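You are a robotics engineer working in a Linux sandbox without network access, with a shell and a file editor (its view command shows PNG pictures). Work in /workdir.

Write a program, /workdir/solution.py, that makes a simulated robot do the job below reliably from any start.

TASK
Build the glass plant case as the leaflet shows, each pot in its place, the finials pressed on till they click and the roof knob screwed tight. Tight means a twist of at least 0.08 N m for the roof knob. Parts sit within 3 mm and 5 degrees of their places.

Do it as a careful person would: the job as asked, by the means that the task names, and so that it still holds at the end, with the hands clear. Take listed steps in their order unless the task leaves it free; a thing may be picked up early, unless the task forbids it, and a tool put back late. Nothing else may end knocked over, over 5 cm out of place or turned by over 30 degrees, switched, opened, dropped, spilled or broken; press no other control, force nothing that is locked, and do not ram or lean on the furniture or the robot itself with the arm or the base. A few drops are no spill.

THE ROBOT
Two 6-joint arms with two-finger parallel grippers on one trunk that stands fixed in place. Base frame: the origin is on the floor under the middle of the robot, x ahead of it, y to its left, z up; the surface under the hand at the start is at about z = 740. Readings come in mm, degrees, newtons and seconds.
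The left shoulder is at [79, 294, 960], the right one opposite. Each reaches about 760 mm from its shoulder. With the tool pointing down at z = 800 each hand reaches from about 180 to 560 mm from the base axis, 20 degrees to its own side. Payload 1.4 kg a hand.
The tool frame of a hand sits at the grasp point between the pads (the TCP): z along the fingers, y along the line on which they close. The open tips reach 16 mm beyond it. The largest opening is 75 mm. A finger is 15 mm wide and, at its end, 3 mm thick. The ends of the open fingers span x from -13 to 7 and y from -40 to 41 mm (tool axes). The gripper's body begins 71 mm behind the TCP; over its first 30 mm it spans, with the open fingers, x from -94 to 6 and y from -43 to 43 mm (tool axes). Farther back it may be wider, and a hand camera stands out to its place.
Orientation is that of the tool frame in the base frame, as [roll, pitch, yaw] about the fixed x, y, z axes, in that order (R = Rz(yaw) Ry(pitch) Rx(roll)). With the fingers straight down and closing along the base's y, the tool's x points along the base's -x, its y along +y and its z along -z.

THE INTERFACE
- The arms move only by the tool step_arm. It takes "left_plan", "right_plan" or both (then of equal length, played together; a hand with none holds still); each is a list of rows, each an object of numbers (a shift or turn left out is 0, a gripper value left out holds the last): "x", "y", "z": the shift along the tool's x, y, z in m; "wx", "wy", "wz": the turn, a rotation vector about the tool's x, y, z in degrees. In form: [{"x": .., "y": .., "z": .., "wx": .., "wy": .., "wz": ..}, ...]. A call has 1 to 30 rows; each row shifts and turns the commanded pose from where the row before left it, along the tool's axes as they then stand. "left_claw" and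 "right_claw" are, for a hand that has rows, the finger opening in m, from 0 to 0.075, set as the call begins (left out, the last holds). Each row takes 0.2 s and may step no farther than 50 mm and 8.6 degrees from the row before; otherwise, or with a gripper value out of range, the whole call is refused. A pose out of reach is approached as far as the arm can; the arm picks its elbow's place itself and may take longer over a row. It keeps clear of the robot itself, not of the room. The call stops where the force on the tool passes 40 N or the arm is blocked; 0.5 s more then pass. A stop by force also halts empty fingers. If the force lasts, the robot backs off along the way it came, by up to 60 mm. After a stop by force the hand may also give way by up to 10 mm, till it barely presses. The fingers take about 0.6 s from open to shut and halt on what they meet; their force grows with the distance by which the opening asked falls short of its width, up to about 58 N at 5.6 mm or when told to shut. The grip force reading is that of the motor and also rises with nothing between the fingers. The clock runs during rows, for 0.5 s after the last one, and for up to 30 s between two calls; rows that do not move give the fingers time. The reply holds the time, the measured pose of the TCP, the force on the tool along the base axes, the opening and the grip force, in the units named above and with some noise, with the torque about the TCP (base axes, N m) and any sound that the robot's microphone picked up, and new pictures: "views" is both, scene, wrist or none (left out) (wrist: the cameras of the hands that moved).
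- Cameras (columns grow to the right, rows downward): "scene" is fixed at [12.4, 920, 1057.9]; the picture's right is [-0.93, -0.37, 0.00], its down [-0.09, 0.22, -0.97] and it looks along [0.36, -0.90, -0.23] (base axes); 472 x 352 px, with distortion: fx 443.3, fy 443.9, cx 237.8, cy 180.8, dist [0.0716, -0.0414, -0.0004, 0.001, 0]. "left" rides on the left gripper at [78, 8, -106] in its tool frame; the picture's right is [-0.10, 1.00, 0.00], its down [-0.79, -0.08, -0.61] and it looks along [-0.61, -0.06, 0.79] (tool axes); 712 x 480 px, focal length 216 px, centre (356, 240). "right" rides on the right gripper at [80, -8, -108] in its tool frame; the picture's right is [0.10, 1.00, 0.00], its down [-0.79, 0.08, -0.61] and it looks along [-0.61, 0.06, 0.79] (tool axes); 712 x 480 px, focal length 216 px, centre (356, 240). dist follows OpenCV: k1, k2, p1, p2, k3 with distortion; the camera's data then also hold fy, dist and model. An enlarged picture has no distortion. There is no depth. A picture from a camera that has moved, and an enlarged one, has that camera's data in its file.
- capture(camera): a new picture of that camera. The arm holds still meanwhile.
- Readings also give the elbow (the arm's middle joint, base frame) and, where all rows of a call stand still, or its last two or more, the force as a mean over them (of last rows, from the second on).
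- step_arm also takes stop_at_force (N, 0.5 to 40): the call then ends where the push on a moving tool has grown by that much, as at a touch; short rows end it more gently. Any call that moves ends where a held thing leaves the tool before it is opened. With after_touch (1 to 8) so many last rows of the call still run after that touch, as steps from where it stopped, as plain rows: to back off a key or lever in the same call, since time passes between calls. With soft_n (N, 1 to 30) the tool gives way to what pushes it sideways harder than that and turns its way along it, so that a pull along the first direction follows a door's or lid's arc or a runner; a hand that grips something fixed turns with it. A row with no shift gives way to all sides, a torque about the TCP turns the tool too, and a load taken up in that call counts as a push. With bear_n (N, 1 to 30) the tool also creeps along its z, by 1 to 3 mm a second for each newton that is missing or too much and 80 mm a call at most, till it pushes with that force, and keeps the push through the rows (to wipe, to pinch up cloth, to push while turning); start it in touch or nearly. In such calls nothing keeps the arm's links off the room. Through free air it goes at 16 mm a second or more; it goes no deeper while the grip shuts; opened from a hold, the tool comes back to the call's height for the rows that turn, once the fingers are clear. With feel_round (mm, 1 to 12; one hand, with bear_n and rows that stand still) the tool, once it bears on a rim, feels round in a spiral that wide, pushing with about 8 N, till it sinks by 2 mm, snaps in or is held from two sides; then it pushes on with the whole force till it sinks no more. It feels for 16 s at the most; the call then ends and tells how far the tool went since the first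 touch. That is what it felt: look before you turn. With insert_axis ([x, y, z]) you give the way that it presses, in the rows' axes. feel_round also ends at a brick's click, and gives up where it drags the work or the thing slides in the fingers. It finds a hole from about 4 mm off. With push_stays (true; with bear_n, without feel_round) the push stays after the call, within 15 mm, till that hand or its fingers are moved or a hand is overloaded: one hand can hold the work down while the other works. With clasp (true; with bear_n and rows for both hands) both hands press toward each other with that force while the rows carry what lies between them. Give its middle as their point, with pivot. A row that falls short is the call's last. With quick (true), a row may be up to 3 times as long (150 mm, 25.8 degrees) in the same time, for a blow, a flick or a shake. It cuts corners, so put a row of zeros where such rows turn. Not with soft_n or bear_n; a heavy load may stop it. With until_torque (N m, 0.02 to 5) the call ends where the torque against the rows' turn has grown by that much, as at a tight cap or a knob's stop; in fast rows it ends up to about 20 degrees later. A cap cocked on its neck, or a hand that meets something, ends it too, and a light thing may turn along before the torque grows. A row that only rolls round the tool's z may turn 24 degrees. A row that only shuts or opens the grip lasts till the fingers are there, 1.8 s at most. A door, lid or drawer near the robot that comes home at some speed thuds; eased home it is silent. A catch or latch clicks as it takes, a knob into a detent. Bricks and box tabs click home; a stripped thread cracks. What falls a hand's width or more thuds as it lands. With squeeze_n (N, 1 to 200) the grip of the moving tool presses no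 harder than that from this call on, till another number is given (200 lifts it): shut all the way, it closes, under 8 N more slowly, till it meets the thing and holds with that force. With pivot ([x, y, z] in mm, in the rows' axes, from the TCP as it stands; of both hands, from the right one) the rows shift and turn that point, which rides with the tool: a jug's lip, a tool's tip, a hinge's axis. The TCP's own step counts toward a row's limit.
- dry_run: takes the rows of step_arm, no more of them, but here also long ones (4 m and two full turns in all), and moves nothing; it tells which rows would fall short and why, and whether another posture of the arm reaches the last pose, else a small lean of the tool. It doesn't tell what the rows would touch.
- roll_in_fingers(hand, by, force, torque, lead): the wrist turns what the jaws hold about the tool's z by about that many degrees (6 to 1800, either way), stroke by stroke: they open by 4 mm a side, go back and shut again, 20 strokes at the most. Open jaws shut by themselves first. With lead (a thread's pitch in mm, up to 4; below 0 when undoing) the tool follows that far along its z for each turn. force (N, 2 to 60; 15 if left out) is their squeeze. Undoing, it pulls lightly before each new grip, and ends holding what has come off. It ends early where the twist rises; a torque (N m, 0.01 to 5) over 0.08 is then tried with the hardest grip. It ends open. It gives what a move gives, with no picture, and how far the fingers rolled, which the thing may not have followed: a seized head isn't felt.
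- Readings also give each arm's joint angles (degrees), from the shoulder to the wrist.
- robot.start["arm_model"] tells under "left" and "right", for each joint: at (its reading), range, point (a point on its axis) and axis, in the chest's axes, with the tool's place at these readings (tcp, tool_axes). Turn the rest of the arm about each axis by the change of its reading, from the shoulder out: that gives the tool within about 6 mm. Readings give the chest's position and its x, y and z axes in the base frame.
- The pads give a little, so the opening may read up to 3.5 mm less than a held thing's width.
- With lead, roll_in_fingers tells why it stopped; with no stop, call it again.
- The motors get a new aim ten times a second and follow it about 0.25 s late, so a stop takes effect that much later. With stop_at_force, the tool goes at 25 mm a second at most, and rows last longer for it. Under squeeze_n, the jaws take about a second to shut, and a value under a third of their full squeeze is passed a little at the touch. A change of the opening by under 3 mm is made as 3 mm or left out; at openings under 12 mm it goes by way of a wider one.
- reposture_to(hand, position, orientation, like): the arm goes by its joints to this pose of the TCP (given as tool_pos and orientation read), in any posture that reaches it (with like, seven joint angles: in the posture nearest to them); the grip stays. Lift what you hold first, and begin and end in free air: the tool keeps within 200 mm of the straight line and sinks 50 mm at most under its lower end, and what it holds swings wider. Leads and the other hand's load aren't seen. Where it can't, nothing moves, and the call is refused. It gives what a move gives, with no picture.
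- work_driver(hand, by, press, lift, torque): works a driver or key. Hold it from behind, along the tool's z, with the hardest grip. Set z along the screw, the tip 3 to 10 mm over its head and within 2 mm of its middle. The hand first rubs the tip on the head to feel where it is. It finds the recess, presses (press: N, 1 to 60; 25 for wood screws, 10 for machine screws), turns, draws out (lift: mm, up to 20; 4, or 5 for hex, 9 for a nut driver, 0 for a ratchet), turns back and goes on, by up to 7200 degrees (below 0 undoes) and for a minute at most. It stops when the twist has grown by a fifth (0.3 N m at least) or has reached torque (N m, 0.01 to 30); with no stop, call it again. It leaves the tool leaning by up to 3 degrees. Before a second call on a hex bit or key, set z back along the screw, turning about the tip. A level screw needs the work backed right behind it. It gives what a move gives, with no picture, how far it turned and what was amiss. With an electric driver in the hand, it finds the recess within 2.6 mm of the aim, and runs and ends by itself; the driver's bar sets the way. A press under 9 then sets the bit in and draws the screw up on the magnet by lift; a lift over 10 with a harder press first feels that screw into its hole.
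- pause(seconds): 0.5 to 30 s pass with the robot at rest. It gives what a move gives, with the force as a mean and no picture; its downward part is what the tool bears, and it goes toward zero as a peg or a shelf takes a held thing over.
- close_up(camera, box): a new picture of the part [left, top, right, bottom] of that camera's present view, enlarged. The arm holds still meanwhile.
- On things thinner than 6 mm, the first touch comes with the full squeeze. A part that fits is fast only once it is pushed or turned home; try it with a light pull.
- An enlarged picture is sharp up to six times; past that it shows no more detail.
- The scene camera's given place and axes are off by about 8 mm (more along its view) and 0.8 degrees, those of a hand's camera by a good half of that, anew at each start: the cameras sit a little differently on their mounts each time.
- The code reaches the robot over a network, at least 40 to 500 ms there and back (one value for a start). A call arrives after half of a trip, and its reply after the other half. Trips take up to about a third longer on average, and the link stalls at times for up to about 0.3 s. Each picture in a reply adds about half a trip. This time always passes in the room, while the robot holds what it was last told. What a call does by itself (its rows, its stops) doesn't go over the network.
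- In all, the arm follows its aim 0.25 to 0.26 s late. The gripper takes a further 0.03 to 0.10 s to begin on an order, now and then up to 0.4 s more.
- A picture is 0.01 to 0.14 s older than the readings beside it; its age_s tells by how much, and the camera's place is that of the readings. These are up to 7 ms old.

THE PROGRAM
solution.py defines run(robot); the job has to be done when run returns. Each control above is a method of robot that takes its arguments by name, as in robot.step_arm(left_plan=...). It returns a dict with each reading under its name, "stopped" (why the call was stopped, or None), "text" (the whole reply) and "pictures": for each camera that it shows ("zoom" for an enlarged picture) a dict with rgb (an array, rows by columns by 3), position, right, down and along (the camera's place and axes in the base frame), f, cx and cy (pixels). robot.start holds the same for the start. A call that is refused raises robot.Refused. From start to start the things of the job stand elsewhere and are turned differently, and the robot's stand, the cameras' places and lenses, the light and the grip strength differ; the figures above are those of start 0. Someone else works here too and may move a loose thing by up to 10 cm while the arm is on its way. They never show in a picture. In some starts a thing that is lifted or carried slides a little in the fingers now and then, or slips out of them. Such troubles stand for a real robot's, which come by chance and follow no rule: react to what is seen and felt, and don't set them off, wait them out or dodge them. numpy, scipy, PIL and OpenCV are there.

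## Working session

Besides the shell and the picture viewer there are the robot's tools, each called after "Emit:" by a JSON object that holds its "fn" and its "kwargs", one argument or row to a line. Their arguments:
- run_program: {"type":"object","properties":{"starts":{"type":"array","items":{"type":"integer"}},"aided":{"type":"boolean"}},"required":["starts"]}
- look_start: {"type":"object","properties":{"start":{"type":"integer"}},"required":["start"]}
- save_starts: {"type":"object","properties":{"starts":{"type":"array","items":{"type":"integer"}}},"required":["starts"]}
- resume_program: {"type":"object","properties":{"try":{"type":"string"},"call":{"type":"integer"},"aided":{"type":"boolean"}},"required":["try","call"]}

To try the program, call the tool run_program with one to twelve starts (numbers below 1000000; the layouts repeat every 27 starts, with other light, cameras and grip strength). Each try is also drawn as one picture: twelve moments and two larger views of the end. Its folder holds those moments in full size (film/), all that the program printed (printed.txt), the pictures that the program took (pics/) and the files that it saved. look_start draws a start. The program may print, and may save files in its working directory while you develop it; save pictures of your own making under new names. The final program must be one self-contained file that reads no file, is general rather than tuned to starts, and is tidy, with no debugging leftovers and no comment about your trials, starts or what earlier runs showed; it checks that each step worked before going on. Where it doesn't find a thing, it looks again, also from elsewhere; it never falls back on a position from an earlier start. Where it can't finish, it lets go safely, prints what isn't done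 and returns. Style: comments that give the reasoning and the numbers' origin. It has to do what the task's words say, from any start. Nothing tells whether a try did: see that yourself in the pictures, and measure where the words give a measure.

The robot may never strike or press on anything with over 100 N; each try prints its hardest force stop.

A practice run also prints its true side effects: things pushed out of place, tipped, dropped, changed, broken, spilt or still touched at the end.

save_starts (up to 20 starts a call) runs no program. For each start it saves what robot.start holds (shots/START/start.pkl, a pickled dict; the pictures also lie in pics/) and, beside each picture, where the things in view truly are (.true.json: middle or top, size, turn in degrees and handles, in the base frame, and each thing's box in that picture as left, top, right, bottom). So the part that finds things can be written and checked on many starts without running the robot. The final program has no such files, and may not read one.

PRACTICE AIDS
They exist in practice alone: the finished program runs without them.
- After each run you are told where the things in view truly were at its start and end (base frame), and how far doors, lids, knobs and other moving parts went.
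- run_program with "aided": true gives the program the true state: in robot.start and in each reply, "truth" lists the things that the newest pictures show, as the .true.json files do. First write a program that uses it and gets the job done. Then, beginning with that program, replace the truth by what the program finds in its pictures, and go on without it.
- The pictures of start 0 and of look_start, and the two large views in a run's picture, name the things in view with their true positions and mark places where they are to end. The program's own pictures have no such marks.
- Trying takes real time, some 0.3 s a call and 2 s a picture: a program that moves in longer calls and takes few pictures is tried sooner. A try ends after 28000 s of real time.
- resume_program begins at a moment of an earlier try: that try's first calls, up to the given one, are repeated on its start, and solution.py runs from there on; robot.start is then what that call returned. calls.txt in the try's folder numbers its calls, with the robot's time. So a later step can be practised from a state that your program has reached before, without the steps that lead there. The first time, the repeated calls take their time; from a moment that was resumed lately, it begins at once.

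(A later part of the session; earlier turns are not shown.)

```bash
cd /workdir; cat dev/src/00_head.py dev/src/10_geom.py dev/src/20_kin.py dev/src/30_parts.py
```

```text
"""Builds the glass plant case as its leaflet shows."""

import itertools

import cv2
import numpy as np
from numpy.linalg import norm
from scipy.optimize import least_squares
from scipy.spatial.transform import Rotation


# ---------------------------------------------------------------------------------------------
# Geometry. Lengths are in mm and angles in degrees. A pose is a 4 x 4 matrix, or a stack of them.
# ---------------------------------------------------------------------------------------------

X_AXIS, Y_AXIS, Z_AXIS = np.eye(3)


def shift(x=0.0, y=0.0, z=0.0):
    x, y, z = np.broadcast_arrays(x, y, z)
    T = np.tile(np.eye(4), x.shape + (1, 1))
    T[..., :3, 3] = np.stack([x, y, z], -1)
    return T


def turn(axis, degrees):
    """Rotation about a unit axis through the origin."""
    a = np.radians(np.asarray(degrees, float))[..., None, None]
    K = np.zeros((4, 4))
    K[:3, :3] = np.cross(np.eye(3), axis)
    return np.eye(4) + np.sin(a) * K + (1 - np.cos(a)) * (K @ K)


def flat_pose(x, y, z, yaw):
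    return shift(x, y, z) @ turn(Z_AXIS, yaw)


def inverse(T):
    out = np.zeros_like(T)
    out[..., :3, :3] = np.swapaxes(T[..., :3, :3], -1, -2)
    out[..., :3, 3] = -(out[..., :3, :3] @ T[..., :3, 3:])[..., 0]
    out[..., 3, 3] = 1
    return out


def apply(T, points):
    return np.asarray(points, float) @ np.swapaxes(T[..., :3, :3], -1, -2) + T[..., None, :3, 3]


def place_of(T, point):
    return T[..., :3, :3] @ np.asarray(point, float) + T[..., :3, 3]


def from_vector(v):
    """The pose for a shift v[:3] and a rotation vector v[3:]."""
    v = np.asarray(v, float)
    T = shift(v[..., 0], v[..., 1], v[..., 2])
    T[..., :3, :3] = Rotation.from_rotvec(np.radians(v[..., 3:])).as_matrix()
    return T


def to_vector(T):
    turned = np.degrees(Rotation.from_matrix(T[..., :3, :3]).as_rotvec())
    return np.concatenate([T[..., :3, 3], turned], -1)


def between(A, B, part):
    """The poses that lie the given parts of the straight way from A to B."""
    return A @ from_vector(np.multiply.outer(part, to_vector(inverse(A) @ B)))


def gap(A, B):
    """Distance and angle between two poses."""
    v = to_vector(inverse(A) @ B)
    return norm(v[..., :3], axis=-1), norm(v[..., 3:], axis=-1)


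def raised(T, height):
    return shift(z=height) @ T


def yaw_of(T):
    return np.degrees(np.arctan2(T[..., 1, 0], T[..., 0, 0]))


def lean_of(T):
    return np.degrees(np.arccos(np.clip(T[..., 2, 2], -1, 1)))


def unit(v):
    v = np.asarray(v, float)
    return v / (norm(v, axis=-1, keepdims=True) + 1e-12)


def wrapped(degrees):
    return (degrees + 180) % 360 - 180


# A convex solid is a list of planes (nx, ny, nz, d) with n . p + d < 0 inside. All solids have
# the same number of planes, padded by repeats, so that many can be tested at once.
PLANES = 10


def solid(planes):
    return np.resize(np.asarray(planes, float), (PLANES, 4))


def box(x0, x1, y0, y1, z0, z1):
    (x0, x1), (y0, y1), (z0, z1) = sorted((x0, x1)), sorted((y0, y1)), sorted((z0, z1))
    return solid([[-1, 0, 0, x0], [1, 0, 0, -x1], [0, -1, 0, y0], [0, 1, 0, -y1],
                  [0, 0, -1, z0], [0, 0, 1, -z1]])


def block(half_x, half_y, z0, z1, x=0.0, y=0.0):
    return box(x - half_x, x + half_x, y - half_y, y + half_y, z0, z1)


def walls(outer_x, outer_y, inner_x, inner_y, z0, z1):
    """The four sides of a rectangular ring."""
    return ([box(-outer_x, outer_x, s * inner_y, s * outer_y, z0, z1) for s in (1, -1)]
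            + [box(s * inner_x, s * outer_x, -outer_y, outer_y, z0, z1) for s in (1, -1)])


def cone(r0, z0, r1, z1):
    """An eight-sided stand-in for a truncated cone about z, with its corners on the circles."""
    a = np.radians(np.arange(8) * 45.0)
    r0, r1 = r0 * np.cos(np.pi / 8), r1 * np.cos(np.pi / 8)
    slope = (r1 - r0) / (z1 - z0)
    sides = np.c_[np.cos(a), np.sin(a), np.full(8, -slope), np.full(8, slope * z0 - r0)]
    return solid(np.vstack([sides / np.hypot(1, slope), [0, 0, -1, z0], [0, 0, 1, -z1]]))


def bar(a, b, half):
    """A square bar from point a to point b."""
    along = unit(np.subtract(b, a))
    side = unit(np.cross(along, Z_AXIS if abs(along[2]) < 0.9 else X_AXIS))
    T = shift(*a)
    T[:3, :3] = np.c_[side, np.cross(along, side), along]
    return block(half, half, 0, norm(np.subtract(b, a))) @ inverse(T)


def depth_outside(solids, points):
    """How far each point lies outside the nearest solid (a little less near corners)."""
    if len(solids) == 0:
        return np.full(points.shape[:-1], 1e3)
    flat = np.c_[points.reshape(-1, 3), np.ones(points.size // 3)].astype(np.float32)
    planes = np.swapaxes(solids, 0, 1).astype(np.float32)
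    worst = planes[0] @ flat.T
    for plane in planes[1:]:
        np.maximum(worst, plane @ flat.T, out=worst)
    return worst.min(0).reshape(points.shape[:-1])


def hidden(solids, eye, points, grow):
    """Which points the solids, each grown by `grow`, hide from the eye."""
    if len(solids) == 0 or len(points) == 0:
        return np.zeros(len(points), bool)
    at_eye = (solids[..., :3] @ eye + solids[..., 3] - grow)[..., None]
    rate = solids[..., :3] @ (points - eye).T
    crossing = -at_eye / np.where(np.abs(rate) < 1e-9, 1e-9, rate)
    enters = np.where(rate <= -1e-9, crossing, 0).max(1)
    leaves = np.where(rate > -1e-9, crossing, 1).min(1)
    return (enters < np.minimum(leaves, 1)).any(0)


# An edge is kept as sample points, each a row (x, y, z, and the edge's direction there).

def line(a, b, step=4.0):
    a, b = np.asarray(a, float), np.asarray(b, float)
    length = norm(b - a)
    count = max(2, int(round(length / step)))
    margin = min(0.15, 1.0 / length)  # corners are left out: their gradient has no one direction
    part = margin + (1 - 2 * margin) * (np.arange(count) + 0.5) / count
    return np.c_[a + part[:, None] * (b - a), np.tile(unit(b - a), (count, 1))]


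def outline(corners, step=4.0):
    return np.vstack([line(a, b, step) for a, b in zip(corners, np.roll(corners, -1, 0))])


CORNERS = ((1, 1), (-1, 1), (-1, -1), (1, -1))


def rectangle(half_x, half_y, z, step=4.0, x=0.0, y=0.0):
    return outline([(x + a * half_x, y + b * half_y, z) for a, b in CORNERS], step)


def uprights(half_x, half_y, z0, z1, step=4.0):
    return np.vstack([line((a * half_x, b * half_y, z0), (a * half_x, b * half_y, z1), step)
                      for a, b in CORNERS])


def circle(radius, z, count=24, x=0.0, y=0.0):
    a = np.arange(count) * 2 * np.pi / count
    c, s = np.cos(a), np.sin(a)
    return np.c_[x + radius * c, y + radius * s, np.full(count, z), -s, c, 0 * c]


def flank(profile, step=1.5):
    """Samples (r, z, dr, dz) along the profile [(r, z), ...] of a turned surface."""
    rows = np.vstack([line((*a, 0), (*b, 0), step) for a, b in zip(profile, profile[1:])])
    return rows[:, [0, 1, 3, 4]]


def contour(flanks, eye):
    """Edge samples where the line of sight grazes a surface turned about z."""
    r, z, dr, dz = flanks.T
    cosine = (r + dr / dz * (eye[2] - z)) / max(np.hypot(eye[0], eye[1]), 1e-6)
    rows = []
    for side in (1, -1):
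        a = np.arctan2(eye[1], eye[0]) + side * np.arccos(np.clip(cosine, -1, 1))
        c, s = np.cos(a), np.sin(a)
        rows.append(np.c_[r * c, r * s, z, dr * c, dr * s, dz][np.abs(cosine) < 0.97])
    return np.vstack(rows)


def moved_edges(T, edges):
    return np.c_[apply(T, edges[:, :3]), edges[:, 3:] @ T[:3, :3].T]


# ---------------------------------------------------------------------------------------------
# The arm's kinematics, and the difference between where it is read and where it is
# ---------------------------------------------------------------------------------------------

class Kinematics:
    """Joints 2 to 4 are parallel and the axes of 5 and 6 meet, so the inverse has a closed form."""

    HOME = np.array([0.0, 0.0, 0.0, 0.0, 90.0, 0.0])  # stretched straight up, facing ahead

    def __init__(self, model, chest):
        real = [i for i, axis in enumerate(model["axis"]) if norm(axis) > 0.5]
        self.limits = np.array(model["range"])[real]
        self.zero = np.array(model["at"])[real]
        self.axes = unit(np.array(model["axis"])[real])
        self.points = np.array(model["point"])[real] + chest
        self.tool = shift(*np.add(model["tcp"], chest))
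        self.tool[:3, :3] = Rotation.from_matrix(np.array(model["tool_axes"]).T).as_matrix()
        # Restate the model at HOME, where every axis lies along an axis of the base.
        links = self.links(self.HOME)
        self.axes = np.round([link[:3, :3] @ axis for link, axis in zip(links, self.axes)])
        self.points = np.array([place_of(link, p) for link, p in zip(links, self.points)])
        self.tool = links[-1] @ self.tool
        self.tool[:3, :3] = np.round(self.tool[:3, :3])
        self.zero = self.HOME
        self.base = self.points[0, :2]
        self.points[:, 1] = self.base[1]
        self.points[4:] = (self.points[5, 0], self.base[1], self.points[4, 2])

    def links(self, q):
        """How each link has moved from the model's posture."""
        q = np.asarray(q, float)
        out, T = [], np.eye(4)
        for i, (axis, point) in enumerate(zip(self.axes, self.points)):
            step = turn(axis, q[..., i] - self.zero[i])
            step[..., :3, 3] = point - step[..., :3, :3] @ point
            T = T @ step
            out.append(T)
        return out

    def forward(self, q):
        return self.links(q)[-1] @ self.tool

    def joints_for(self, T):
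        """Joint angles for tool poses, elbow up. Out of reach, the elbow's angle falls below
        its straight value, which `slack` then reports."""
        shoulder, elbow, fourth, wrist = self.points[1:5]
        moved = T @ inverse(self.tool)
        centre = place_of(moved, wrist)
        out_x, out_y = centre[..., 0] - self.base[0], centre[..., 1] - self.base[1]
        heading = np.degrees(np.arctan2(out_y, out_x))
        R = turn(Z_AXIS, -heading) @ moved  # = Ry(pitch) Rx(side) Rz(roll)
        pitch = np.arctan2(R[..., 0, 2], R[..., 2, 2]) % (2 * np.pi)
        side = -np.degrees(np.arcsin(np.clip(R[..., 1, 2], -1, 1)))
        roll = np.degrees(np.arctan2(R[..., 1, 0], R[..., 1, 1]))
        hand_x, _, hand_z = wrist - fourth
        far = (np.hypot(out_x, out_y) + self.base[0] - shoulder[0]
               - hand_x * np.cos(pitch) - hand_z * np.sin(pitch))
        high = centre[..., 2] - shoulder[2] + hand_x * np.sin(pitch) - hand_z * np.cos(pitch)
        upper, lower = elbow - shoulder, fourth - elbow
        a, b = norm(upper), norm(lower)
        cosine = (far ** 2 + high ** 2 - a * a - b * b) / (2 * a * b)
        bend = np.arccos(np.clip(cosine, -1, 1))
        q2 = np.arctan2(far, high) - np.arctan2(b * np.sin(bend), a + b * np.cos(bend))
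        q3 = bend - np.arctan2(lower[0], lower[2]) - np.maximum(cosine - 1, 0)
        return np.stack([heading * self.axes[0, 2], np.degrees(q2), np.degrees(q3),
                         np.degrees(pitch - q2 - q3), self.HOME[4] + side * self.axes[4, 0],
                         roll * self.axes[5, 2]], -1)

    def slack(self, q):
        """Degrees left to the nearest limit. The elbow is straight at 14, where the arm can no
        longer move outwards, so its limit is taken at 24."""
        low = np.maximum(self.limits[:, 0], [-180, -180, 24, -180, -180, -180])
        return np.minimum(q - low, self.limits[:, 1] - q).min(-1)

    def gravity(self, q, load):
        """Rough torques (N m) on the joints from the arm's weight and a load (kg) at the TCP.
        Only their pattern matters: the give per N m is fitted."""
        links = self.links(q)
        p, tool = self.points, self.tool
        masses = [(1, 1.4, (p[1] + p[2]) / 2), (2, 1.0, (p[2] + p[3]) / 2), (3, 0.45, p[3]),
                  (4, 0.4, p[4]), (5, 0.7, place_of(tool, (-40, 0, -90))), (5, load, tool[:3, 3])]
        torques = np.zeros(np.shape(q))
        for j in range(1, 6):
            axis, pivot = links[j][..., :3, :3] @ self.axes[j], place_of(links[j], p[j])
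            for link, mass, centre in masses:
                if link >= j:
                    lever = place_of(links[link], centre) - pivot
                    turning = lever[..., 0] * axis[..., 1] - lever[..., 1] * axis[..., 0]
                    torques[..., j] += np.multiply(mass, 9.81e-3) * turning
        return torques


class ArmModel:
    """True joint angle = reading + offset + give x gravity torque + play on gravity's side.
    The arm's foot and the hand camera's mount are each a little off as well."""

    OFFSET, GIVE, PLAY, FOOT, MOUNT = (slice(i, i + 6) for i in range(0, 30, 6))
    # What is expected before anything is seen: the brief's "2 to 6 degrees" shared among the
    # joints, and its 5 mm and half a degree for the camera.
    SPREAD = np.array([3, 3, 3, 3, 3, 3] + [0.01, 0.06, 0.1, 0.5, 0.6, 0.6]
                      + [0.01, 0.01, 0.01, 0.15, 0.15, 0.01] + [5, 5, 5, 0.8, 0.8, 0.5]
                      + [4, 4, 7, 0.4, 0.4, 0.4])

    def __init__(self, kinematics, mount):
        self.kin = kinematics
        self.given_mount = mount
        self.errors = np.zeros(len(self.SPREAD))

    def mount(self):
        return self.given_mount @ from_vector(self.errors[self.MOUNT])

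    def foot(self):
        centre = shift(*self.kin.points[1])
        return centre @ from_vector(self.errors[self.FOOT]) @ inverse(centre)

    def joint_errors(self, q, load):
        torque, e = self.kin.gravity(q, load), self.errors
        return e[self.OFFSET] + e[self.GIVE] * torque + e[self.PLAY] * np.tanh(torque / 0.1)

    def true_pose(self, q, load=0.0):
        return self.foot() @ self.kin.forward(q + self.joint_errors(q, load))

    def joints_for(self, T, load=0.0):
        """The joint readings at which the tool truly has the pose T."""
        true = self.kin.joints_for(inverse(self.foot()) @ T)
        return true - self.joint_errors(true - self.errors[self.OFFSET], load)


class Shape:
    def __init__(self, edges, solids, flanks=None, opaque=None):
        self.edges = np.vstack(edges)
        self.solids = np.array(solids)
        self.opaque = self.solids if opaque is None else np.reshape(opaque, (-1, PLANES, 4))
        self.flanks = flanks

    def edges_from(self, eye):
        if self.flanks is None:
            return self.edges
        return np.vstack([self.edges, contour(self.flanks, eye)])
```

```bash
cd /workdir; cat dev/src/40_vision.py dev/src/45_calib.py
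```

```text
# ---------------------------------------------------------------------------------------------
# Seeing: a part is found by laying its edges on the edges of a picture
# ---------------------------------------------------------------------------------------------

DIRECTIONS = 8  # edge directions told apart in the coarse search


class View:
    """One picture, with the camera's pose and the solids that may stand in its way."""

    def __init__(self, picture, pose, blockers=()):
        self.rgb = picture["rgb"]
        self.f = picture["f"]
        self.centre = np.array([picture["cx"], picture["cy"]]) - 0.5  # pixel 0 spans 0 to 1
        self.size = np.array(self.rgb.shape[1::-1])
        self.pose = pose
        self.blockers = np.reshape(blockers, (-1, PLANES, 4))
        # The root evens out the contrast between dark and light parts.
        smooth = cv2.GaussianBlur(16 * np.sqrt(self.rgb.astype(np.float32) + 8), (0, 0), 0.9)
        self.dx = cv2.Sobel(smooth, -1, 1, 0, scale=0.125)
        self.dy = cv2.Sobel(smooth, -1, 0, 1, scale=0.125)
        # Most pixels show no edge, so the median gradient is the camera's grain.
        grain = np.median(np.sqrt((self.dx[::4, ::4] ** 2 + self.dy[::4, ::4] ** 2).sum(-1)))
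        self.faint = max(2.2 * grain, 1.5)
        self.distances = None

    def pixels(self, points):
        """Pixels of points in the camera's frame."""
        return points[..., :2] / np.maximum(points[..., 2:], 1e-3) * self.f + self.centre

    def inside(self, pixels, border=3):
        return ((pixels > border) & (pixels < self.size - 1 - border)).all(-1)

    def on_level(self, pixels, z):
        """Where the rays through these pixels meet the height z."""
        pixels = np.reshape(pixels, (-1, 2))
        rays = np.c_[(pixels - self.centre) / self.f, np.ones(len(pixels))] @ self.pose[:3, :3].T
        return self.pose[:3, 3] + rays * ((z - self.pose[2, 3]) / np.minimum(rays[:, 2:], -1e-3))

    def trace(self, T, edges):
        """Camera coordinates, pixels and picture directions of the edges of a part at T."""
        seen_from = inverse(self.pose) @ T
        points = apply(seen_from, edges[:, :3])
        along = edges[:, 3:] @ np.swapaxes(seen_from[..., :3, :3], -1, -2)
        across = along[..., :2] * points[..., 2:] - points[..., :2] * along[..., 2:]
        return points, self.pixels(points), across

    def edge_distance(self, pixels, directions):
        """Pixels to the nearest edge of about that direction."""
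        if self.distances is None:
            dx, dy = (np.int16(8 * d) for d in (self.dx, self.dy))
            is_edge = cv2.Canny(dx, dy, 8 * self.faint, 14 * self.faint, L2gradient=True) > 0
            rows, columns = np.nonzero(is_edge)
            gx, gy = self.dx[rows, columns], self.dy[rows, columns]
            angle = 0.5 * np.arctan2(2 * (gx * gy).sum(1), (gx * gx - gy * gy).sum(1)) + np.pi / 2
            maps = []
            for k in range(DIRECTIONS):
                off = (angle / np.pi * DIRECTIONS - k + DIRECTIONS / 2) % DIRECTIONS
                near = np.abs(off - DIRECTIONS / 2) < 0.95
                image = np.ones(is_edge.shape, np.uint8)
                image[rows[near], columns[near]] = 0
                maps.append(cv2.distanceTransform(image, cv2.DIST_L2, 3))
            self.distances = np.minimum(maps, 1e3)
        angle = np.arctan2(directions[..., 1], directions[..., 0])
        k = np.round(angle / np.pi * DIRECTIONS).astype(int) % DIRECTIONS
        at = np.clip(pixels + 0.5, 0, self.size - 1).astype(int)
        return self.distances[k, at[..., 1], at[..., 0]]

    def edge_offsets(self, pixels, normals, reach):
        """For each sample, the sub-pixel way along its normal to the likeliest edge, and whether
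        there is one."""
        steps = np.arange(-reach - 1, reach + 1.1, 0.5)
        at = (pixels[:, None] + steps[:, None] * normals[:, None]).astype(np.float32)
        dx, dy = (cv2.remap(d, at, None, cv2.INTER_CUBIC) for d in (self.dx, self.dy))
        nx, ny = normals[:, 0, None, None], normals[:, 1, None, None]
        across, along = norm(dx * nx + dy * ny, axis=2), norm(dx * ny - dy * nx, axis=2)
        before, here, after = across[:, :-2], across[:, 1:-1], across[:, 2:]
        peak = (here >= before) & (here > after) & (here > self.faint) & (here > 1.7 * along[:, 1:-1])
        liking = peak * here / (here + 3 * self.faint) * np.exp(-1.5 * (steps[1:-1] / reach) ** 2)
        row, best = np.arange(len(pixels)), liking.argmax(1)
        a, b, c = before[row, best], here[row, best], after[row, best]
        return steps[best + 1] + 0.25 * (a - c) / np.minimum(a - 2 * b + c, -1e-6), peak[row, best]


def visible_edges(shape, T, view):
    """The edge samples of a shape at T which this view should show."""
    eye = place_of(inverse(T), view.pose[:3, 3])
    edges = shape.edges_from(eye)
    points, pixels, across = view.trace(T, edges)
    end_on = norm(across, axis=1) < 0.2 * points[:, 2]
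    edges = edges[(points[:, 2] > 20) & view.inside(pixels) & ~end_on]
    # The part's own solids are shrunk, since its edges lie on them; others are grown, since
    # they are only known to a millimetre or so.
    edges = edges[~hidden(shape.opaque, eye, edges[:, :3], -0.12)]
    return edges[~hidden(view.blockers, view.pose[:3, 3], apply(T, edges[:, :3]), 0.8)]


def doubt_about(T, frame, spreads):
    """Columns of small motions of the pose T, in its own axes, for independent shifts along and
    turns about the axes of another frame."""
    relative = inverse(T) @ frame
    R, p = relative[:3, :3], relative[:3, 3]
    columns = np.zeros((6, 6))
    columns[:3, :3] = columns[3:, 3:] = R
    columns[:3, 3:] = np.radians(np.cross(p, R.T).T)
    return columns * spreads


def support(view, poses, edges, slack):
    """For each pose, the share of the samples that have an edge within about `slack` mm."""
    points, pixels, across = view.trace(poses, edges)
    allowed = np.maximum(slack * view.f / np.maximum(points[..., 2], 20), 1.8)
    near = np.maximum(1 - (view.edge_distance(pixels, across) / allowed) ** 2, 0)
    return np.where(view.inside(pixels) & (points[..., 2] > 20), near, 0.2).mean(-1)


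def thinned(rows, count):
    return rows[np.linspace(0, len(rows) - 1, min(count, len(rows))).astype(int)]


def edge_slopes(view, T, edges):
    """Pixels and normals of edge samples, and how a small motion of T moves them along the normal."""
    points, pixels, across = view.trace(T, edges)
    normals = unit(np.c_[-across[:, 1], across[:, 0]])
    pull = np.c_[normals, -(normals * points[:, :2]).sum(1) / points[:, 2]] * view.f / points[:, 2:]
    pull = pull @ view.pose[:3, :3].T @ T[:3, :3]
    return pixels, normals, np.c_[pull, np.radians(np.cross(edges[:, :3], pull))]


def settle_roughly(shape, guess, root, views):
    """Random search with a shrinking tolerance, so that no nearby wrong edge holds the fit.
    A pose is guess @ from_vector(root @ u), with u of unit spread. Gives the best few u."""
    sets = [(view, thinned(visible_edges(shape, guess, view), 110)) for view in views]
    sets = [(view, edges) for view, edges in sets if len(edges) > 5]
    if not sets:
        return np.zeros((1, 6))
    moves = np.vstack([edge_slopes(view, guess, edges)[2] @ root * view.trace(guess, edges)[0][:, 2:]
                       / view.f for view, edges in sets])  # mm per unit of u
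    stiffness = moves.T @ moves / len(moves)
    slack = max(0.6 * np.sqrt(np.trace(stiffness)), 0.6)
    rng = np.random.default_rng(0)
    u = np.vstack([np.zeros(6), 1.2 * rng.standard_normal((900, 6))])
    while True:
        poses = guess @ from_vector(u @ root.T)
        score = sum(len(edges) * support(view, poses, edges, slack) for view, edges in sets)
        u = u[np.argsort(0.004 * (u ** 2).sum(1) - score / len(moves))]
        if slack <= 0.6:
            return u[:1]
        slack = max(0.55 * slack, 0.6)
        step = np.linalg.cholesky(np.linalg.inv(8 * stiffness / slack ** 2 + 3 * np.eye(6)))
        u = np.vstack([u[:25], np.repeat(u[:25], 16, 0) + rng.standard_normal((400, 6)) @ step.T])


class Fit:
    """A fitted pose. `share` of the visible edge samples (`count` of them) lie on picture edges;
    `information` is what the pictures alone tell about the pose, `spread` what doubt is left."""

    def __init__(self, pose, share=0.0, count=0, information=None, spread=None, surprise=0.0):
        self.pose, self.share, self.count = pose, share, count
        self.information, self.spread, self.surprise = information, spread, surprise

    def good(self, share=0.5, count=25):
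        return self.share >= share and self.count >= count and self.surprise < 5


def fit_pose(shape, guess, doubt, views, rough=True):
    """The pose near `guess` at which the shape's edges lie best on the views' edges. The columns
    of `doubt` say how the guess may be wrong."""
    root = np.linalg.cholesky(doubt @ doubt.T + 1e-6 * np.eye(6))
    u = settle_roughly(shape, guess, root, views)[0] if rough else np.zeros(6)
    for reach in (5, 3.5, 2.5, 2):
        T = guess @ from_vector(root @ u)
        matches, total = [], 0
        for view in views:
            edges = visible_edges(shape, T, view)
            if len(edges):
                pixels, normals, _ = edge_slopes(view, T, edges)
                offsets, found = view.edge_offsets(pixels, normals, reach)
                matches.append((view, edges[found], (pixels + offsets[:, None] * normals)[found]))
                total += len(edges)
        if sum(len(edges) for _, edges, _ in matches) < 6:
            return Fit(guess)
        for _ in range(3):
            T = guess @ from_vector(root @ u)
            misses, slopes = [], []
            for view, edges, targets in matches:
                pixels, normals, slope = edge_slopes(view, T, edges)
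                misses.append(((pixels - targets) * normals).sum(1))
                slopes.append(slope)
            miss, slope = np.concatenate(misses), np.vstack(slopes)
            # Neighbouring samples err together, so each counts as good to only 1.2 pixels.
            weight = 1 / (1 + (miss / (0.3 * reach)) ** 2) / 1.2 ** 2
            information = slope.T @ (slope * weight[:, None])
            stiffness = root.T @ information @ root + np.eye(6)
            u = u - np.linalg.solve(stiffness, root.T @ slope.T @ (weight * miss) + u)
    count = int((np.abs(miss) < 1.1).sum())
    spread = np.sqrt(np.diag(root @ np.linalg.inv(stiffness) @ root.T))
    return Fit(guess @ from_vector(root @ u), count / total, count, information, spread, norm(u))


class Calibration:
    """Fits both arms' errors to all that their cameras have seen of things at rest on the table."""

    def __init__(self, models):
        self.models = models
        self.sightings = {hand: [] for hand in models}
        self.fingers = {hand: [] for hand in models}
        self.resting = {}  # one entry for each time a thing lay still: (x, y, z, yaw)

    @staticmethod
    def whitener(fit, floor):
        """Turns a miss of the fitted pose into units of its doubt."""
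        doubt = np.linalg.inv(fit.information + 1e-4 * np.eye(6)) + floor @ floor.T
        return np.linalg.inv(np.linalg.cholesky(doubt))

    def add_fingers(self, hand, view, fit):
        floor = np.diag([0.1, 0.1, 0.1, 0.1, 0.1, 0.1])
        self.fingers[hand].append((inverse(view.pose) @ fit.pose, self.whitener(fit, floor)))

    def add_sighting(self, hand, q, load, view, fit, rest, z):
        # The model leaves about half a millimetre and 0.15 degrees unexplained at the tool.
        tool = self.models[hand].true_pose(q, load)
        floor = doubt_about(fit.pose, tool, [0.5, 0.5, 0.5, 0.15, 0.15, 0.15])
        self.resting.setdefault(rest, np.array([*fit.pose[:2, 3], z, yaw_of(fit.pose)]))
        self.sightings[hand].append((q, load, inverse(view.pose) @ fit.pose,
                                     self.whitener(fit, floor), rest))

    def misses(self, hand, errors, places, rests):
        model = self.models[hand]
        model.errors = errors
        out = [errors / model.SPREAD]
        for seen, whitener in self.fingers[hand]:
            out.append(whitener @ to_vector(model.mount() @ seen))
        if self.sightings[hand]:
            q, load, seen, whiteners, rest = zip(*self.sightings[hand])
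            lying = flat_pose(*places[[rests.index(r) for r in rest]].T)
            found = model.true_pose(np.array(q), np.array(load)) @ model.mount() @ np.array(seen)
            miss = (np.array(whiteners) @ to_vector(inverse(found) @ lying)[..., None])[..., 0]
            # A sighting that disagrees with the rest (a false fit, a thing that moved) fades out.
            out.append((miss / (1 + (miss ** 2).sum(1, keepdims=True) / 25) ** 0.35).ravel())
        return np.concatenate(out)

    def solve(self):
        hands, rests = list(self.models), list(self.resting)
        places = np.reshape([self.resting[r] for r in rests], (-1, 4))
        size = len(ArmModel.SPREAD)

        def misses(x):
            places[:, [0, 1, 3]] = x[2 * size:].reshape(-1, 3)
            return np.concatenate([self.misses(hand, x[i * size:(i + 1) * size], places, rests)
                                   for i, hand in enumerate(hands)])

        start = np.concatenate([self.models[hand].errors for hand in hands]
                               + [places[:, [0, 1, 3]].ravel()])
        result = least_squares(misses, start, x_scale="jac", ftol=1e-3, max_nfev=12)
        misses(result.x)
        self.resting = dict(zip(rests, places))
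```

```bash
cd /workdir; cat dev/lib.py dev/meas.py dev/parts0.py dev/m_parts.py dev/base.py dev/exp3.py dev/mont.py
```

```text
import os,glob
os.environ.setdefault('OMP_NUM_THREADS','1'); os.environ.setdefault('OPENBLAS_NUM_THREADS','1')
import pickle,sys,time
sys.path.insert(0,'/workdir/dev')
for f in sorted(glob.glob('/workdir/dev/src/[0-8]*.py')): exec(compile(open(f).read(),f,'exec'))
from mont import mont
np.set_printoptions(precision=2,suppress=True,linewidth=200)
from lib import *
def camT(p):
    C=shift(*p['position']); C[:3,:3]=Rotation.from_matrix(np.array([p['right'],p['down'],p['along']]).T).as_matrix(); return C
def readT(r,h):
    T=shift(*r[h+'_tool_pos']); T[:3,:3]=Rotation.from_euler('xyz',r[h+'_orientation'],degrees=True).as_matrix(); return T
def draw(view,items,scale=1):
    img=cv2.resize(view.rgb[:,:,::-1],None,fx=scale,fy=scale,interpolation=cv2.INTER_CUBIC)
    for shape,T in items:
        E=visible_edges(shape,T,view)
        if not len(E): continue
        px,n,_=edge_slopes(view,T,E); o,f=view.edge_offsets(px,n,2)
        for (u,v),ok in zip((px+.5)*scale-.5,f&(abs(o)<1.1)): cv2.circle(img,(int(round(u*8)),int(round(v*8))),8,(255,0,255) if ok else (255,255,0),-1,cv2.LINE_AA,3)
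    return img
def shape_ba(model,sh,free,obs,reaches=(8,5,3,2,2),sig=(2,2,2,.4,.4,.4),psig=3):
    """obs: list of [views,T,(doubt)] ; each has own 6-dof pose with prior"""
    sh=dict(sh); n=len(free); T0=[o[1].copy() for o in obs]
    for reach in reaches:
        S=model(**sh); H=np.eye(n+6*len(obs))*1e-9; g=np.zeros(len(H)); allm=[]
        H[:n,:n]+=np.eye(n)/psig**2
        Sp=[model(**{**sh,k:sh[k]+0.01}) for k in free]
        for j,o in enumerate(obs):
            T=o[1]; sl=slice(n+6*j,n+6*j+6)
            P=np.diag(1/np.array(o[2] if len(o)>2 else sig,float)**2); H[sl,sl]+=P; g[sl]+=P@to_vector(inverse(T0[j])@T)
            for v in o[0]:
                eye=place_of(inverse(T),v.pose[:3,3]); A=S.edges_from(eye); E=visible_edges(S,T,v)
                if not len(E): continue
                idx=np.array([np.argmin(abs(A-e).sum(1)) for e in E])
                px,nr,slope=edge_slopes(v,T,E); off,f=v.edge_offsets(px,nr,reach)
                J=np.zeros((len(E),len(H))); J[:,sl]=slope
                for k,S2 in enumerate(Sp):
                    A2=S2.edges_from(eye)
                    if len(A2)==len(A): J[:,k]=(slope[:,:3]*(A2[idx,:3]-E[:,:3])).sum(1)/0.01
                w=f/(1+(off/(0.3*reach))**2); H+=J.T@(J*w[:,None]); g+=J.T@(w*-off); allm+=list(abs(off[f]))
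        d=-np.linalg.solve(H,g)
        for k,x in zip(free,d): sh[k]+=x
        for j,o in enumerate(obs): o[1]=o[1]@from_vector(d[n+6*j:n+6*j+6])
    sd=np.sqrt(np.diag(np.linalg.inv(H)))
    print('med',round(np.median(allm),2),len(allm),' '.join(f'{k}={sh[k]:.2f}({s:.2f})' for k,s in zip(free,sd)))
    return sh
from meas import *
def finger_edges(w):
    E=np.vstack([line((6.2,2.66,14.7),(6.2,7.52,-12.2),1.7),line((6.2,7.52,-12.2),(6.2,20.06,-42),2.5),line((6.2,0.05,14.7),(-5.8,0.05,15),1.3),line((-5.8,.05,15),(-28,.38,-12),2.5),line((6.2,0.3,14.7),(6.2,2.6,14.7),.7)])
    E[:,1]+=w/2
    return np.vstack([E,E*[1,-1,1,1,-1,1]])
SECT=[(15.5,-6,2.8),(-12,-28,7.6),(-42,-58,20),(-62,-90,30),(-73,-90,30)]
def hand_solids(w):
    S=[]
    for (z0,x0,u0),(z1,x1,u1) in zip(SECT,SECT[1:]):
        for s in(1,-1):
            kx=(x1-x0)/(z1-z0); ku=(u1-u0)/(z1-z0)
            P=np.array([[1,0,0,-6.3],[-1,0,kx,x0-kx*z0],[0,-s,0,w/2],[0,s,-ku,-w/2-u0+ku*z0],[0,0,1,-z0],[0,0,-1,z1]],float)
            S.append(solid(P/norm(P[:,:3],axis=1)[:,None]))
    S.append(box(-94,8,-50,50,-101,-71)); S.append(block(30,30,-200,-100,-44))
    return np.array(S)
def plinth(hx=98,hy=73,rx=71.3,ry=46.2,sx=80,sy=55,s=6.35,fl=5.3):
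    E=[rectangle(hx,hy,24,4.01),rectangle(rx,ry,24,4.3),rectangle(rx,ry,fl,6.4),uprights(hx,hy,0,24),rectangle(hx,hy,0,8.1)]+[rectangle(s,s,24,2.6,a*sx,b*sy) for a,b in CORNERS]
    return Shape(E,walls(hx,hy,rx,ry,0,24)+[block(hx,hy,0,fl)])
def frame(ix=65,iy=40,sx=80,sy=55,r=3.8,h=10):
    E=[rectangle(92,67,h),rectangle(92,67,0,8),rectangle(ix,iy,h,4.15),rectangle(ix,iy,0,8.1),uprights(92,67,0,10,3)]+[circle(r,h,12,a*sx,b*sy) for a,b in CORNERS]
    return Shape(E,walls(92,67,ix,iy,0,h))
def grid(hx=69.5,hy=44.5,h=14,px=36,py=22,r=17,tx=3,ty=16,th=36,b=11):
    E=[rectangle(hx,hy,h,4.05),rectangle(hx,hy,b,8.1),rectangle(tx,ty,th,3.1),uprights(tx,ty,h,th,3.1)]+[circle(r,h,24,a*px,c*py) for a,c in CORNERS]
    return Shape(E,[block(hx,hy,b,h),block(tx,ty,h,th)])
def load(run,start):
    st=pickle.load(open(f'/workdir/shots/{start}/start.pkl','rb')); L=pickle.load(open(f'/workdir/runs/{run}/log.pkl','rb'))
    models={h:ArmModel(Kinematics(st['arm_model'][h],np.array([0,0,960.])),inverse(readT(st,h))@camT(st['pictures'][h])) for h in('left','right')}
    return models,{e['name']:e for e in L}
def mkview(models,e,i):
    m=models[e['hand']]; p=e['pics'][i]; q=m.kin.joints_for(camT(p)@inverse(m.given_mount)); tool=m.true_pose(q)
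    v=View(p,tool@m.mount(),hand_solids(e['read'][e['hand']+'_width'])@inverse(tool)); v.q=q; v.tool=tool; return v
if __name__=='__main__':
  for run,start in(('007_start3',3),):
    models,L=load(run,start); cal=Calibration(models)
    for h in models:
        for w in (75,25):
            e=L[f'{h[0]}w{w}']; v=View(e['pics'][1],models[h].mount()); f=fit_pose(Shape([finger_edges(e['read'][h+'_width'])],[box(0,1,0,1,500,501)]),np.eye(4),doubt_about(np.eye(4),v.pose,[4,4,7,.4,.4,.4]),[v]); cal.add_fingers(h,v,f); print(f.share,f.spread)
        cal.solve()
    W={('left',0):(plinth(),flat_pose(337,0,740,-90)),('left',1):(grid(),flat_pose(256,202,740,117)),('right',1):(frame(),flat_pose(266,-230,740,-94))}; W['right',0]=W['left',0]
    obs={0:[],'left':[],'right':[]}
    for h in models:
        n=0
        for i in [15,16,12,10,30]+list(range(32)):
            e=L[f'{h[0]}{i}']; v=mkview(models,e,0); S,T=W[h,e['k']]; t=time.time()
            k=1 if n<2 else 0.3
            if ('',0) in cal.resting: T=flat_pose(*cal.resting['',0])@inverse(W[h,0][1])@T
            f=fit_pose(S,T,doubt_about(T,v.tool,np.array([7,7,7,3,3,3])*k),[v]); 
            if not f.good(0.8): print(h,i,e['k'],round(f.share,2),f.count,round(f.surprise,1),to_vector(inverse(T)@f.pose),round(time.time()-t,2))
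            if f.good(0.55):
                if e['k']==0 or h=='right': cal.add_sighting(h,v.q,0,v,f,(h if e['k'] else '',e['k']),740); n+=1
                if n<5 or n%8==0: t=time.time(); cal.solve(); 
                obs[h if e['k'] else 0].append([[v],f.pose])
    t=time.time(); cal.solve(); print(time.time()-t,cal.resting)
    for h in models: print(models[h].errors.reshape(5,6))
    pickle.dump({h:m.errors for h,m in models.items()},open('err3.pkl','wb'))
    import inspect
    df=lambda f:{k:p.default for k,p in inspect.signature(f).parameters.items()}
    shape_ba(plinth,df(plinth),['rx','ry','sx','sy','s','fl'],obs[0],(3,2,2))
    shape_ba(frame,df(frame),['ix','iy','sx','sy','r','h'],obs['right'],(5,3,2,2))
    sh=shape_ba(grid,df(grid),['h','px','py','r','tx','ty','b','hx','hy'],obs['left'],(5,3,2,2))
    mont([draw(o[0][0],[(grid(**sh),o[1])]) for o in obs['left'][2:5]]+[draw(o[0][0],[(frame(),o[1])]) for o in obs['right'][:3]],'/workdir/pics/m.png',3,.9)
from parts0 import *
import inspect
df=lambda f:{k:p.default for k,p in inspect.signature(f).parameters.items()}
models,L=load('006_start3',3); _,L7=load('007_start3',3)
for h,e in pickle.load(open('err3.pkl','rb')).items(): models[h].errors=e
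G=flat_pose(328.9,-8.73,740,-92.02)@inverse(flat_pose(337,0,740,-90))
def ln(a,b,n):
    a,b=np.array(a,float),np.array(b,float); t=0.05+0.9*(np.arange(n)+.5)/n
    return np.c_[a+t[:,None]*(b-a),np.tile(unit(b-a),(n,1))]
import lib
_line=lib.line; cnt={}
def fixed_line(a,b,step=4.0):
    k=cnt['i']=cnt.get('i',0)+1; key=(cnt['m'],k)
    if key not in cnt: cnt[key]=len(_line(a,b,step))
    return ln(a,b,cnt[key])
lib.line=fixed_line; line=fixed_line
def M(f):
    def g(**k):
        cnt['m']=f.__name__; cnt['i']=0; return f(**k)
    g.df=df(f); return g
@M
def frame2(ix=68,iy=43,sx=80,sy=55,r=3.5,h=10):
    E=[rectangle(92,67,h),rectangle(92,67,0,8),rectangle(ix,iy,h),rectangle(ix,iy,0,8),uprights(92,67,0,10,3)]+[circle(r,h,12,a*sx,b*sy) for a,b in CORNERS]
    return Shape(E,walls(92,67,ix,iy,0,h))
@M
def roof(z1=9,z0=6,ix=63,iy=38,hb=10,hz=62,hz0=44,sr=3,ox=72,oy=47):
    E=[rectangle(ox,oy,z1),rectangle(ox,oy,z0,8),rectangle(ix,iy,z1),rectangle(hb,hb,hz,2),uprights(hb,hb,hz0,hz,2)]
    return Shape(E,walls(ox,oy,ix,iy,z0,z1)+[block(hb,hb,hz0,hz)],flank([(sr,hz),(sr,70)]))
@M
def post(w=8,g=2.1,zt=126,zb=16,pr=3,pz=143,tr=1.3,fl=3.6,fz=120):
    E=[uprights(w,w,zb,zt)]; S=[block(4,4,zb,zt),cone(pr,zt,pr,pz)]
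    for a,b in CORNERS:
        E+=[line((a*w,b*g,zb),(a*w,b*g,fz)),line((a*g,b*w,zb),(a*g,b*w,fz)),rectangle((w-fl)/2,(w-fl)/2,zt,1,a*(w+fl)/2,b*(w+fl)/2),line((a*w,b*g,zb),(a*w,b*w,zb),1.5),line((a*g,b*w,zb),(a*w,b*w,zb),1.5)]
        S+=[box(a*g,a*w,b*g,b*w,zb,fz),box(a*fl,a*w,b*fl,b*w,fz,zt)]
    return Shape(E+[circle(tr,148,8)],S,flank([(pr,zt),(pr,pz),(tr,148)]))
@M
def stand(hx=92,hy=22,h=21):
    return Shape([rectangle(hx,hy,h),uprights(hx,hy,0,h),rectangle(hx,hy,0,8)],[block(hx,hy,0,h)])
@M
def rack(hx=90,hy=75,h=20):
    return Shape([rectangle(hx,hy,h),uprights(hx,hy,0,h),rectangle(hx,hy,0,8)],[block(hx,hy,0,h)])
def mkpane(L):
    def pane(hx=L,t=1.5,b=4.5,h=108):
        E=[rectangle(hx,t,h,3),uprights(hx,t,20,h)]+[line((-hx+b,s*t,h-b),(hx-b,s*t,h-b)) for s in(1,-1)]+[uprights(hx-b,t,20,h-b)]
        return Shape(E,[block(hx,t,h-b,h)]+[box(s*hx,s*(hx-b),-t,t,0,h) for s in(1,-1)])
    pane.__name__+=str(L); return M(pane)
@M
def pot(r0=13,r1=17,z1=28,R=19,h=38,ri=16):
    return Shape([circle(R,h,32),circle(ri,h,32),circle(R,z1,32),circle(r0,0,24)],[cone(r0,0,r1,z1),cone(R,z1,R,h),cone(12,45,12,64)],flank([(r0,0),(r1,z1)],2.5).tolist() and np.vstack([flank([(r0,0),(r1,z1)],2.5),flank([(R,z1),(R,h)],2)]))
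@M
def finial(R=8,z1=15,rn=3.5,z2=19.5,rb=6,z3=24,z4=34,rh=3.2):
    return Shape([circle(R,0,24),circle(rh,0,12)],[cone(R,0,R,z1),cone(R,z1,rn,z2),cone(rn,z2,rb,z3),cone(rb,z3,.1,z4)],flank([(R,0),(R,z1),(rn,z2),(rb,z3),(.3,z4)],1))
@M
def knob(rn=7,z1=9,R=12,z2=11,z3=19,rt=9,z4=22):
    return Shape([circle(rn,0,20),circle(R,z2,32),circle(R,z3,32)],[cone(rn,0,rn,z1),cone(R,z2,R,z3)],np.vstack([flank([(rn,0),(rn,z1)]),flank([(R,z2),(R,z3),(rt,z4)],1)]))
def V(n,i=1): return mkview(models,(L if n[0] in 'LR' else L7)[n],i if n[0] in 'LR' else 0)
def go(model,T,views,free,sp=(3,3,1,.3,.3,2),reaches=(6,4,3,2,2),sig=(1,1,.5,.2,.2,1),crop=None,show=3):
    obs=[]
    for v in views:
        f=fit_pose(model(**model.df),T,np.diag(sp),[v]); obs.append([[v],f.pose,sig])
    sh=shape_ba(model,model.df,free,obs,reaches)
    for o in obs[:show]: ims.append(cropped(o[0][0],model(**sh),o[1]))
    return sh,obs
def cropped(v,S,T):
    img=draw(v,[(S,T)],2); px=v.trace(T,S.edges_from(place_of(inverse(T),v.pose[:3,3])))[1]*2; px=np.clip(px,0,[1423,959])
    c=(px.min(0)+px.max(0))/2; w=max(np.ptp(px[:,0])/1.3,np.ptp(px[:,1]))*.6+10
    A=np.array([[200/w,0,260-c[0]*200/w],[0,200/w,200-c[1]*200/w]]); return cv2.warpAffine(img,A,(520,400),flags=cv2.INTER_LINEAR)
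ims=[]
if __name__=='__main__':
    go(frame2,G@flat_pose(266,-230,740,-94),[V('R0'),V('R1')]+[V(f'r{i}') for i in range(2,32,3)],['ix','iy','sx','sy','r','h'],show=1)
    go(roof,G@flat_pose(432,-225,740,-90),[V('R3'),V('R4'),V('R2'),V('R7',2)],['z1','z0','ix','iy','hb','hz','sr'],show=3)
    go(post,G@flat_pose(454,-349,745,-102),[V('R6',1),V('R7',2),V('R6',2),V('R7',1),V('R7',3),V('R6',3)],['w','g','zt','zb','pr','pz','tr','fl'],show=2)
    go(stand,G@flat_pose(521.5,-363,740,-12),[V('R6',1),V('R7',1),V('R7',3),V('R6',3)],['hx','hy','h'],reaches=(15,10,6,3,2),show=2)
    go(rack,G@flat_pose(455,235.5,740,-96),[V('L10'),V('L12'),V('L11')],['hx','hy','h'],reaches=(15,10,6,3,2),show=2)
    go(mkpane(50.5),G@flat_pose(401,241,745,-96),[V('L10'),V('L12'),V('L11')],['hx','t','b'],sp=(2,2,.5,2,.3,1),show=1)
    go(pot,G@flat_pose(266,353,740,0),[V('L9',1),V('L8',0),V('L7',0)],['r0','z1','R','h','ri'],show=1)
    mont(ims,'/workdir/pics/m.png',4,.92)
import numpy as np, cv2, pickle, time
from scipy.spatial.transform import Rotation as Rot
def rv(v): return Rot.from_rotvec(v).as_matrix()
def T_(R=None,p=None):
    T=np.eye(4)
    if R is not None: T[:3,:3]=R
    if p is not None: T[:3,3]=p
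    return T
def inv(T):
    return T_(T[:3,:3].T,-T[:3,:3].T@T[:3,3])
def Rz(a): return rv([0,0,np.radians(a)])
def Ry(a): return rv([0,np.radians(a),0])
def Rx(a): return rv([np.radians(a),0,0])
DOWN=np.diag([-1.,1,-1])
def read_pose(r,h):
    return T_(Rot.from_euler('xyz',r[h+'_orientation'],degrees=True).as_matrix(),r[h+'_tool_pos'])
def rows_between(A,B,step=30,astep=7):
    d=np.linalg.norm(B[:3,3]-A[:3,3]); w=Rot.from_matrix(A[:3,:3].T@B[:3,:3]).as_rotvec()
    n=max(1,int(np.ceil(max(d/step,np.degrees(np.linalg.norm(w))/astep))))
    rows=[];P=A
    for i in range(1,n+1):
        Q=T_(A[:3,:3]@rv(w*i/n),A[:3,3]+(B[:3,3]-A[:3,3])*i/n)
        D=inv(P)@Q; ww=np.degrees(Rot.from_matrix(D[:3,:3]).as_rotvec())
        rows.append(dict(x=D[0,3]/1000,y=D[1,3]/1000,z=D[2,3]/1000,wx=ww[0],wy=ww[1],wz=ww[2])); P=Q
    return rows
class Kin:
    """analytic kinematics; q = [j1,j2,j3,j4,j5,j6] in the robot's readings (deg)"""
    def __init__(s,model,chest):
        k=[0,1,3,4,5,6]
        s.at=np.array(model['at'])[k]; s.rng=np.array(model['range'])[k]
        s.pt=np.array(model['point'])[k]+chest; s.ax=np.array(model['axis'])[k]
        s.ax/=np.linalg.norm(s.ax,axis=1)[:,None]
        u,_,vt=np.linalg.svd(np.array(model['tool_axes']).T)
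        s.T0=T_(u@vt,np.array(model['tcp'])+chest)
    def frames(s,q):
        M=np.eye(4); out=[]
        for i in range(6):
            R=rv(s.ax[i]*np.radians(q[i]-s.at[i]))
            M=M@T_(R,s.pt[i]-R@s.pt[i]); out.append(M)
        return out
    def fk(s,q): return s.frames(q)[-1]@s.T0
    def jac(s,q):
        F=s.frames(q); T=F[-1]@s.T0; J=np.zeros((6,6))
        for i in range(6):
            a=F[i][:3,:3]@s.ax[i]; p=F[i][:3,:3]@s.pt[i]+F[i][:3,3]
            J[:3,i]=np.cross(a,T[:3,3]-p); J[3:,i]=a
        return T,J
    def ik(s,T,q0=None):
        q=s.at.copy() if q0 is None else np.array(q0,float)
        for it in range(40):
            C,J=s.jac(q)
            e=np.r_[T[:3,3]-C[:3,3],200*Rot.from_matrix(T[:3,:3]@C[:3,:3].T).as_rotvec()]
            if np.abs(e).max()<0.05: return q
            J=J.copy(); J[3:]*=200
            d=np.degrees(np.linalg.solve(J.T@J+25*np.eye(6),J.T@e))
            q=np.clip(q+d*min(1,20/np.abs(d).max()),s.rng[:,0]+2,s.rng[:,1]-2)
        return None
LOG=[]
def run(robot):
    np.set_printoptions(precision=1,suppress=True,linewidth=200)
    cmd={h:read_pose(robot.start,h) for h in ('left','right')}
    kin={h:Kin(robot.start['arm_model'][h],np.array([0,0,960.])) for h in cmd}
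    last={}; mount={}
    for h in cmd:
        p=robot.start['pictures'][h]; mount[h]=inv(cmd[h])@T_(np.array([p['right'],p['down'],p['along']]).T,p['position'])
    def go(h,B,**k):
        if kin[h].ik(B) is None: print('unreach',h,B[:3,3]); return False
        rows=rows_between(cmd[h],B)
        for i in range(0,len(rows),28):
            r=robot.step_arm(**{h+'_plan':rows[i:i+28]+[{'x':0}]*2},**k)
        cmd[h]=B; last['r']=r
        if r['stopped']: print(r['stopped'])
        return True
    def pose(p,yaw=0,tilt=0,side=0): return T_(Rz(yaw)@Ry(-tilt)@Rx(side)@DOWN,p)
    def zoom(h,P,rad):
        c=(inv(cmd[h]@mount[h])@np.r_[P,1])[:3]
        u,v=c[:2]/c[2]*216+[356,240]; w=np.clip(rad/c[2]*216,59.4,356); hh=w*480/712
        u=np.clip(u,w,712-w); v=np.clip(v,hh,480-hh)
        return robot.close_up(camera=h,box=[u-w,v-hh,u+w,v+hh])['pictures']['zoom']
    def log(name,h,pics,**k): LOG.append(dict(name=name,hand=h,read={k:v for k,v in last['r'].items() if k!='pictures'},pics=pics,cmd=cmd[h].copy(),**k))
    rng=np.random.default_rng(0)
    go('right',pose([300,-420,980]))
    for h,sg,tgs in (('left',1,[[337,0,764],[256,202,757]]),('right',-1,[[337,0,764],[266,-230,750]])):
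        n=0
        while n<32:
            k=int(n%3==2); P=np.array(tgs[k],float)
            p=P+[rng.uniform(-120,120),rng.uniform(-120,120),0]; p[2]=rng.uniform(880,980)
            if p[0]>380 and abs(p[1])>100: p[2]=max(p[2],930)
            B=pose(p,rng.uniform(-130,130),rng.uniform(-25,50),rng.uniform(-15,15))
            c=(inv(B@mount[h])@np.r_[P,1])[:3]; u,v=c[:2]/c[2]*216+[356,240]
            if c[2]<0 or abs(u-356)>140 or not 70<v<175 or np.hypot(p[0]-60,p[1]-sg*300)<200 or kin[h].ik(B) is None: continue
            if np.degrees(Rot.from_matrix(cmd[h][:3,:3].T@B[:3,:3]).magnitude())>100: continue
            if not go(h,B): continue
            log(f'{h[0]}{n}',h,[zoom(h,P,200 if k==0 or h=='right' else 150)],k=k); n+=1
        go(h,pose([330,sg*250,1000],0,0))
        for w in (75,50,25,0):
            go(h,cmd[h],**{h+'_claw':w/1000}); go(h,cmd[h])
            pics=[robot.capture(camera=h)['pictures'][h],robot.close_up(camera=h,box=[236,160,476,322])['pictures']['zoom']]
            log(f'{h[0]}w{w}',h,pics)
        go(h,pose([300,sg*380,1000]),**{h+'_claw':0.075})
    sc=robot.start['pictures']['scene']; print(sc['position'],sc['along'])
    for i,(y,t,w) in enumerate([(20,0,75),(-70,0,75),(-70,0,10),(110,0,75)]):
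        if go('left',pose([400,400,950],y,t),left_claw=w/1000):
            go('left',cmd['left'])
            c=np.array([sc['right'],sc['down'],sc['along']])@(np.array([400,400,1030])-sc['position']); u,v=c[:2]/c[2]*sc['f']+[sc['cx'],sc['cy']]
            print(u,v); W=170/c[2]*sc['f']
            log(f'sc{i}','left',[robot.close_up(camera='scene',box=[max(0,u-W),max(0,v-W*.75),min(472,u+W),v+W*.75])['pictures']['zoom']])
    pickle.dump(LOG,open('log.pkl','wb'))
import sys,cv2,numpy as np
def mont(files,out,cols=3,scale=1.0):
    ims=[cv2.imread(f) if isinstance(f,str) else f for f in files]
    h=max(i.shape[0] for i in ims); w=max(i.shape[1] for i in ims)
    ims=[cv2.copyMakeBorder(i,0,h-i.shape[0],0,w-i.shape[1],cv2.BORDER_CONSTANT) for i in ims]
    for i,f in zip(ims,files):
        if isinstance(f,str): cv2.putText(i,f.split('/')[-1][:-4],(3,14),0,0.5,(0,255,255),1)
    while len(ims)%cols: ims.append(np.zeros_like(ims[0]))
    m=np.vstack([np.hstack(ims[i:i+cols]) for i in range(0,len(ims),cols)])
    if scale!=1: m=cv2.resize(m,None,fx=scale,fy=scale,interpolation=cv2.INTER_AREA if scale<1 else cv2.INTER_CUBIC)
    cv2.imwrite(out,m)
if __name__=='__main__':
    mont(sys.argv[4:],sys.argv[1],int(sys.argv[2]),float(sys.argv[3]))
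```

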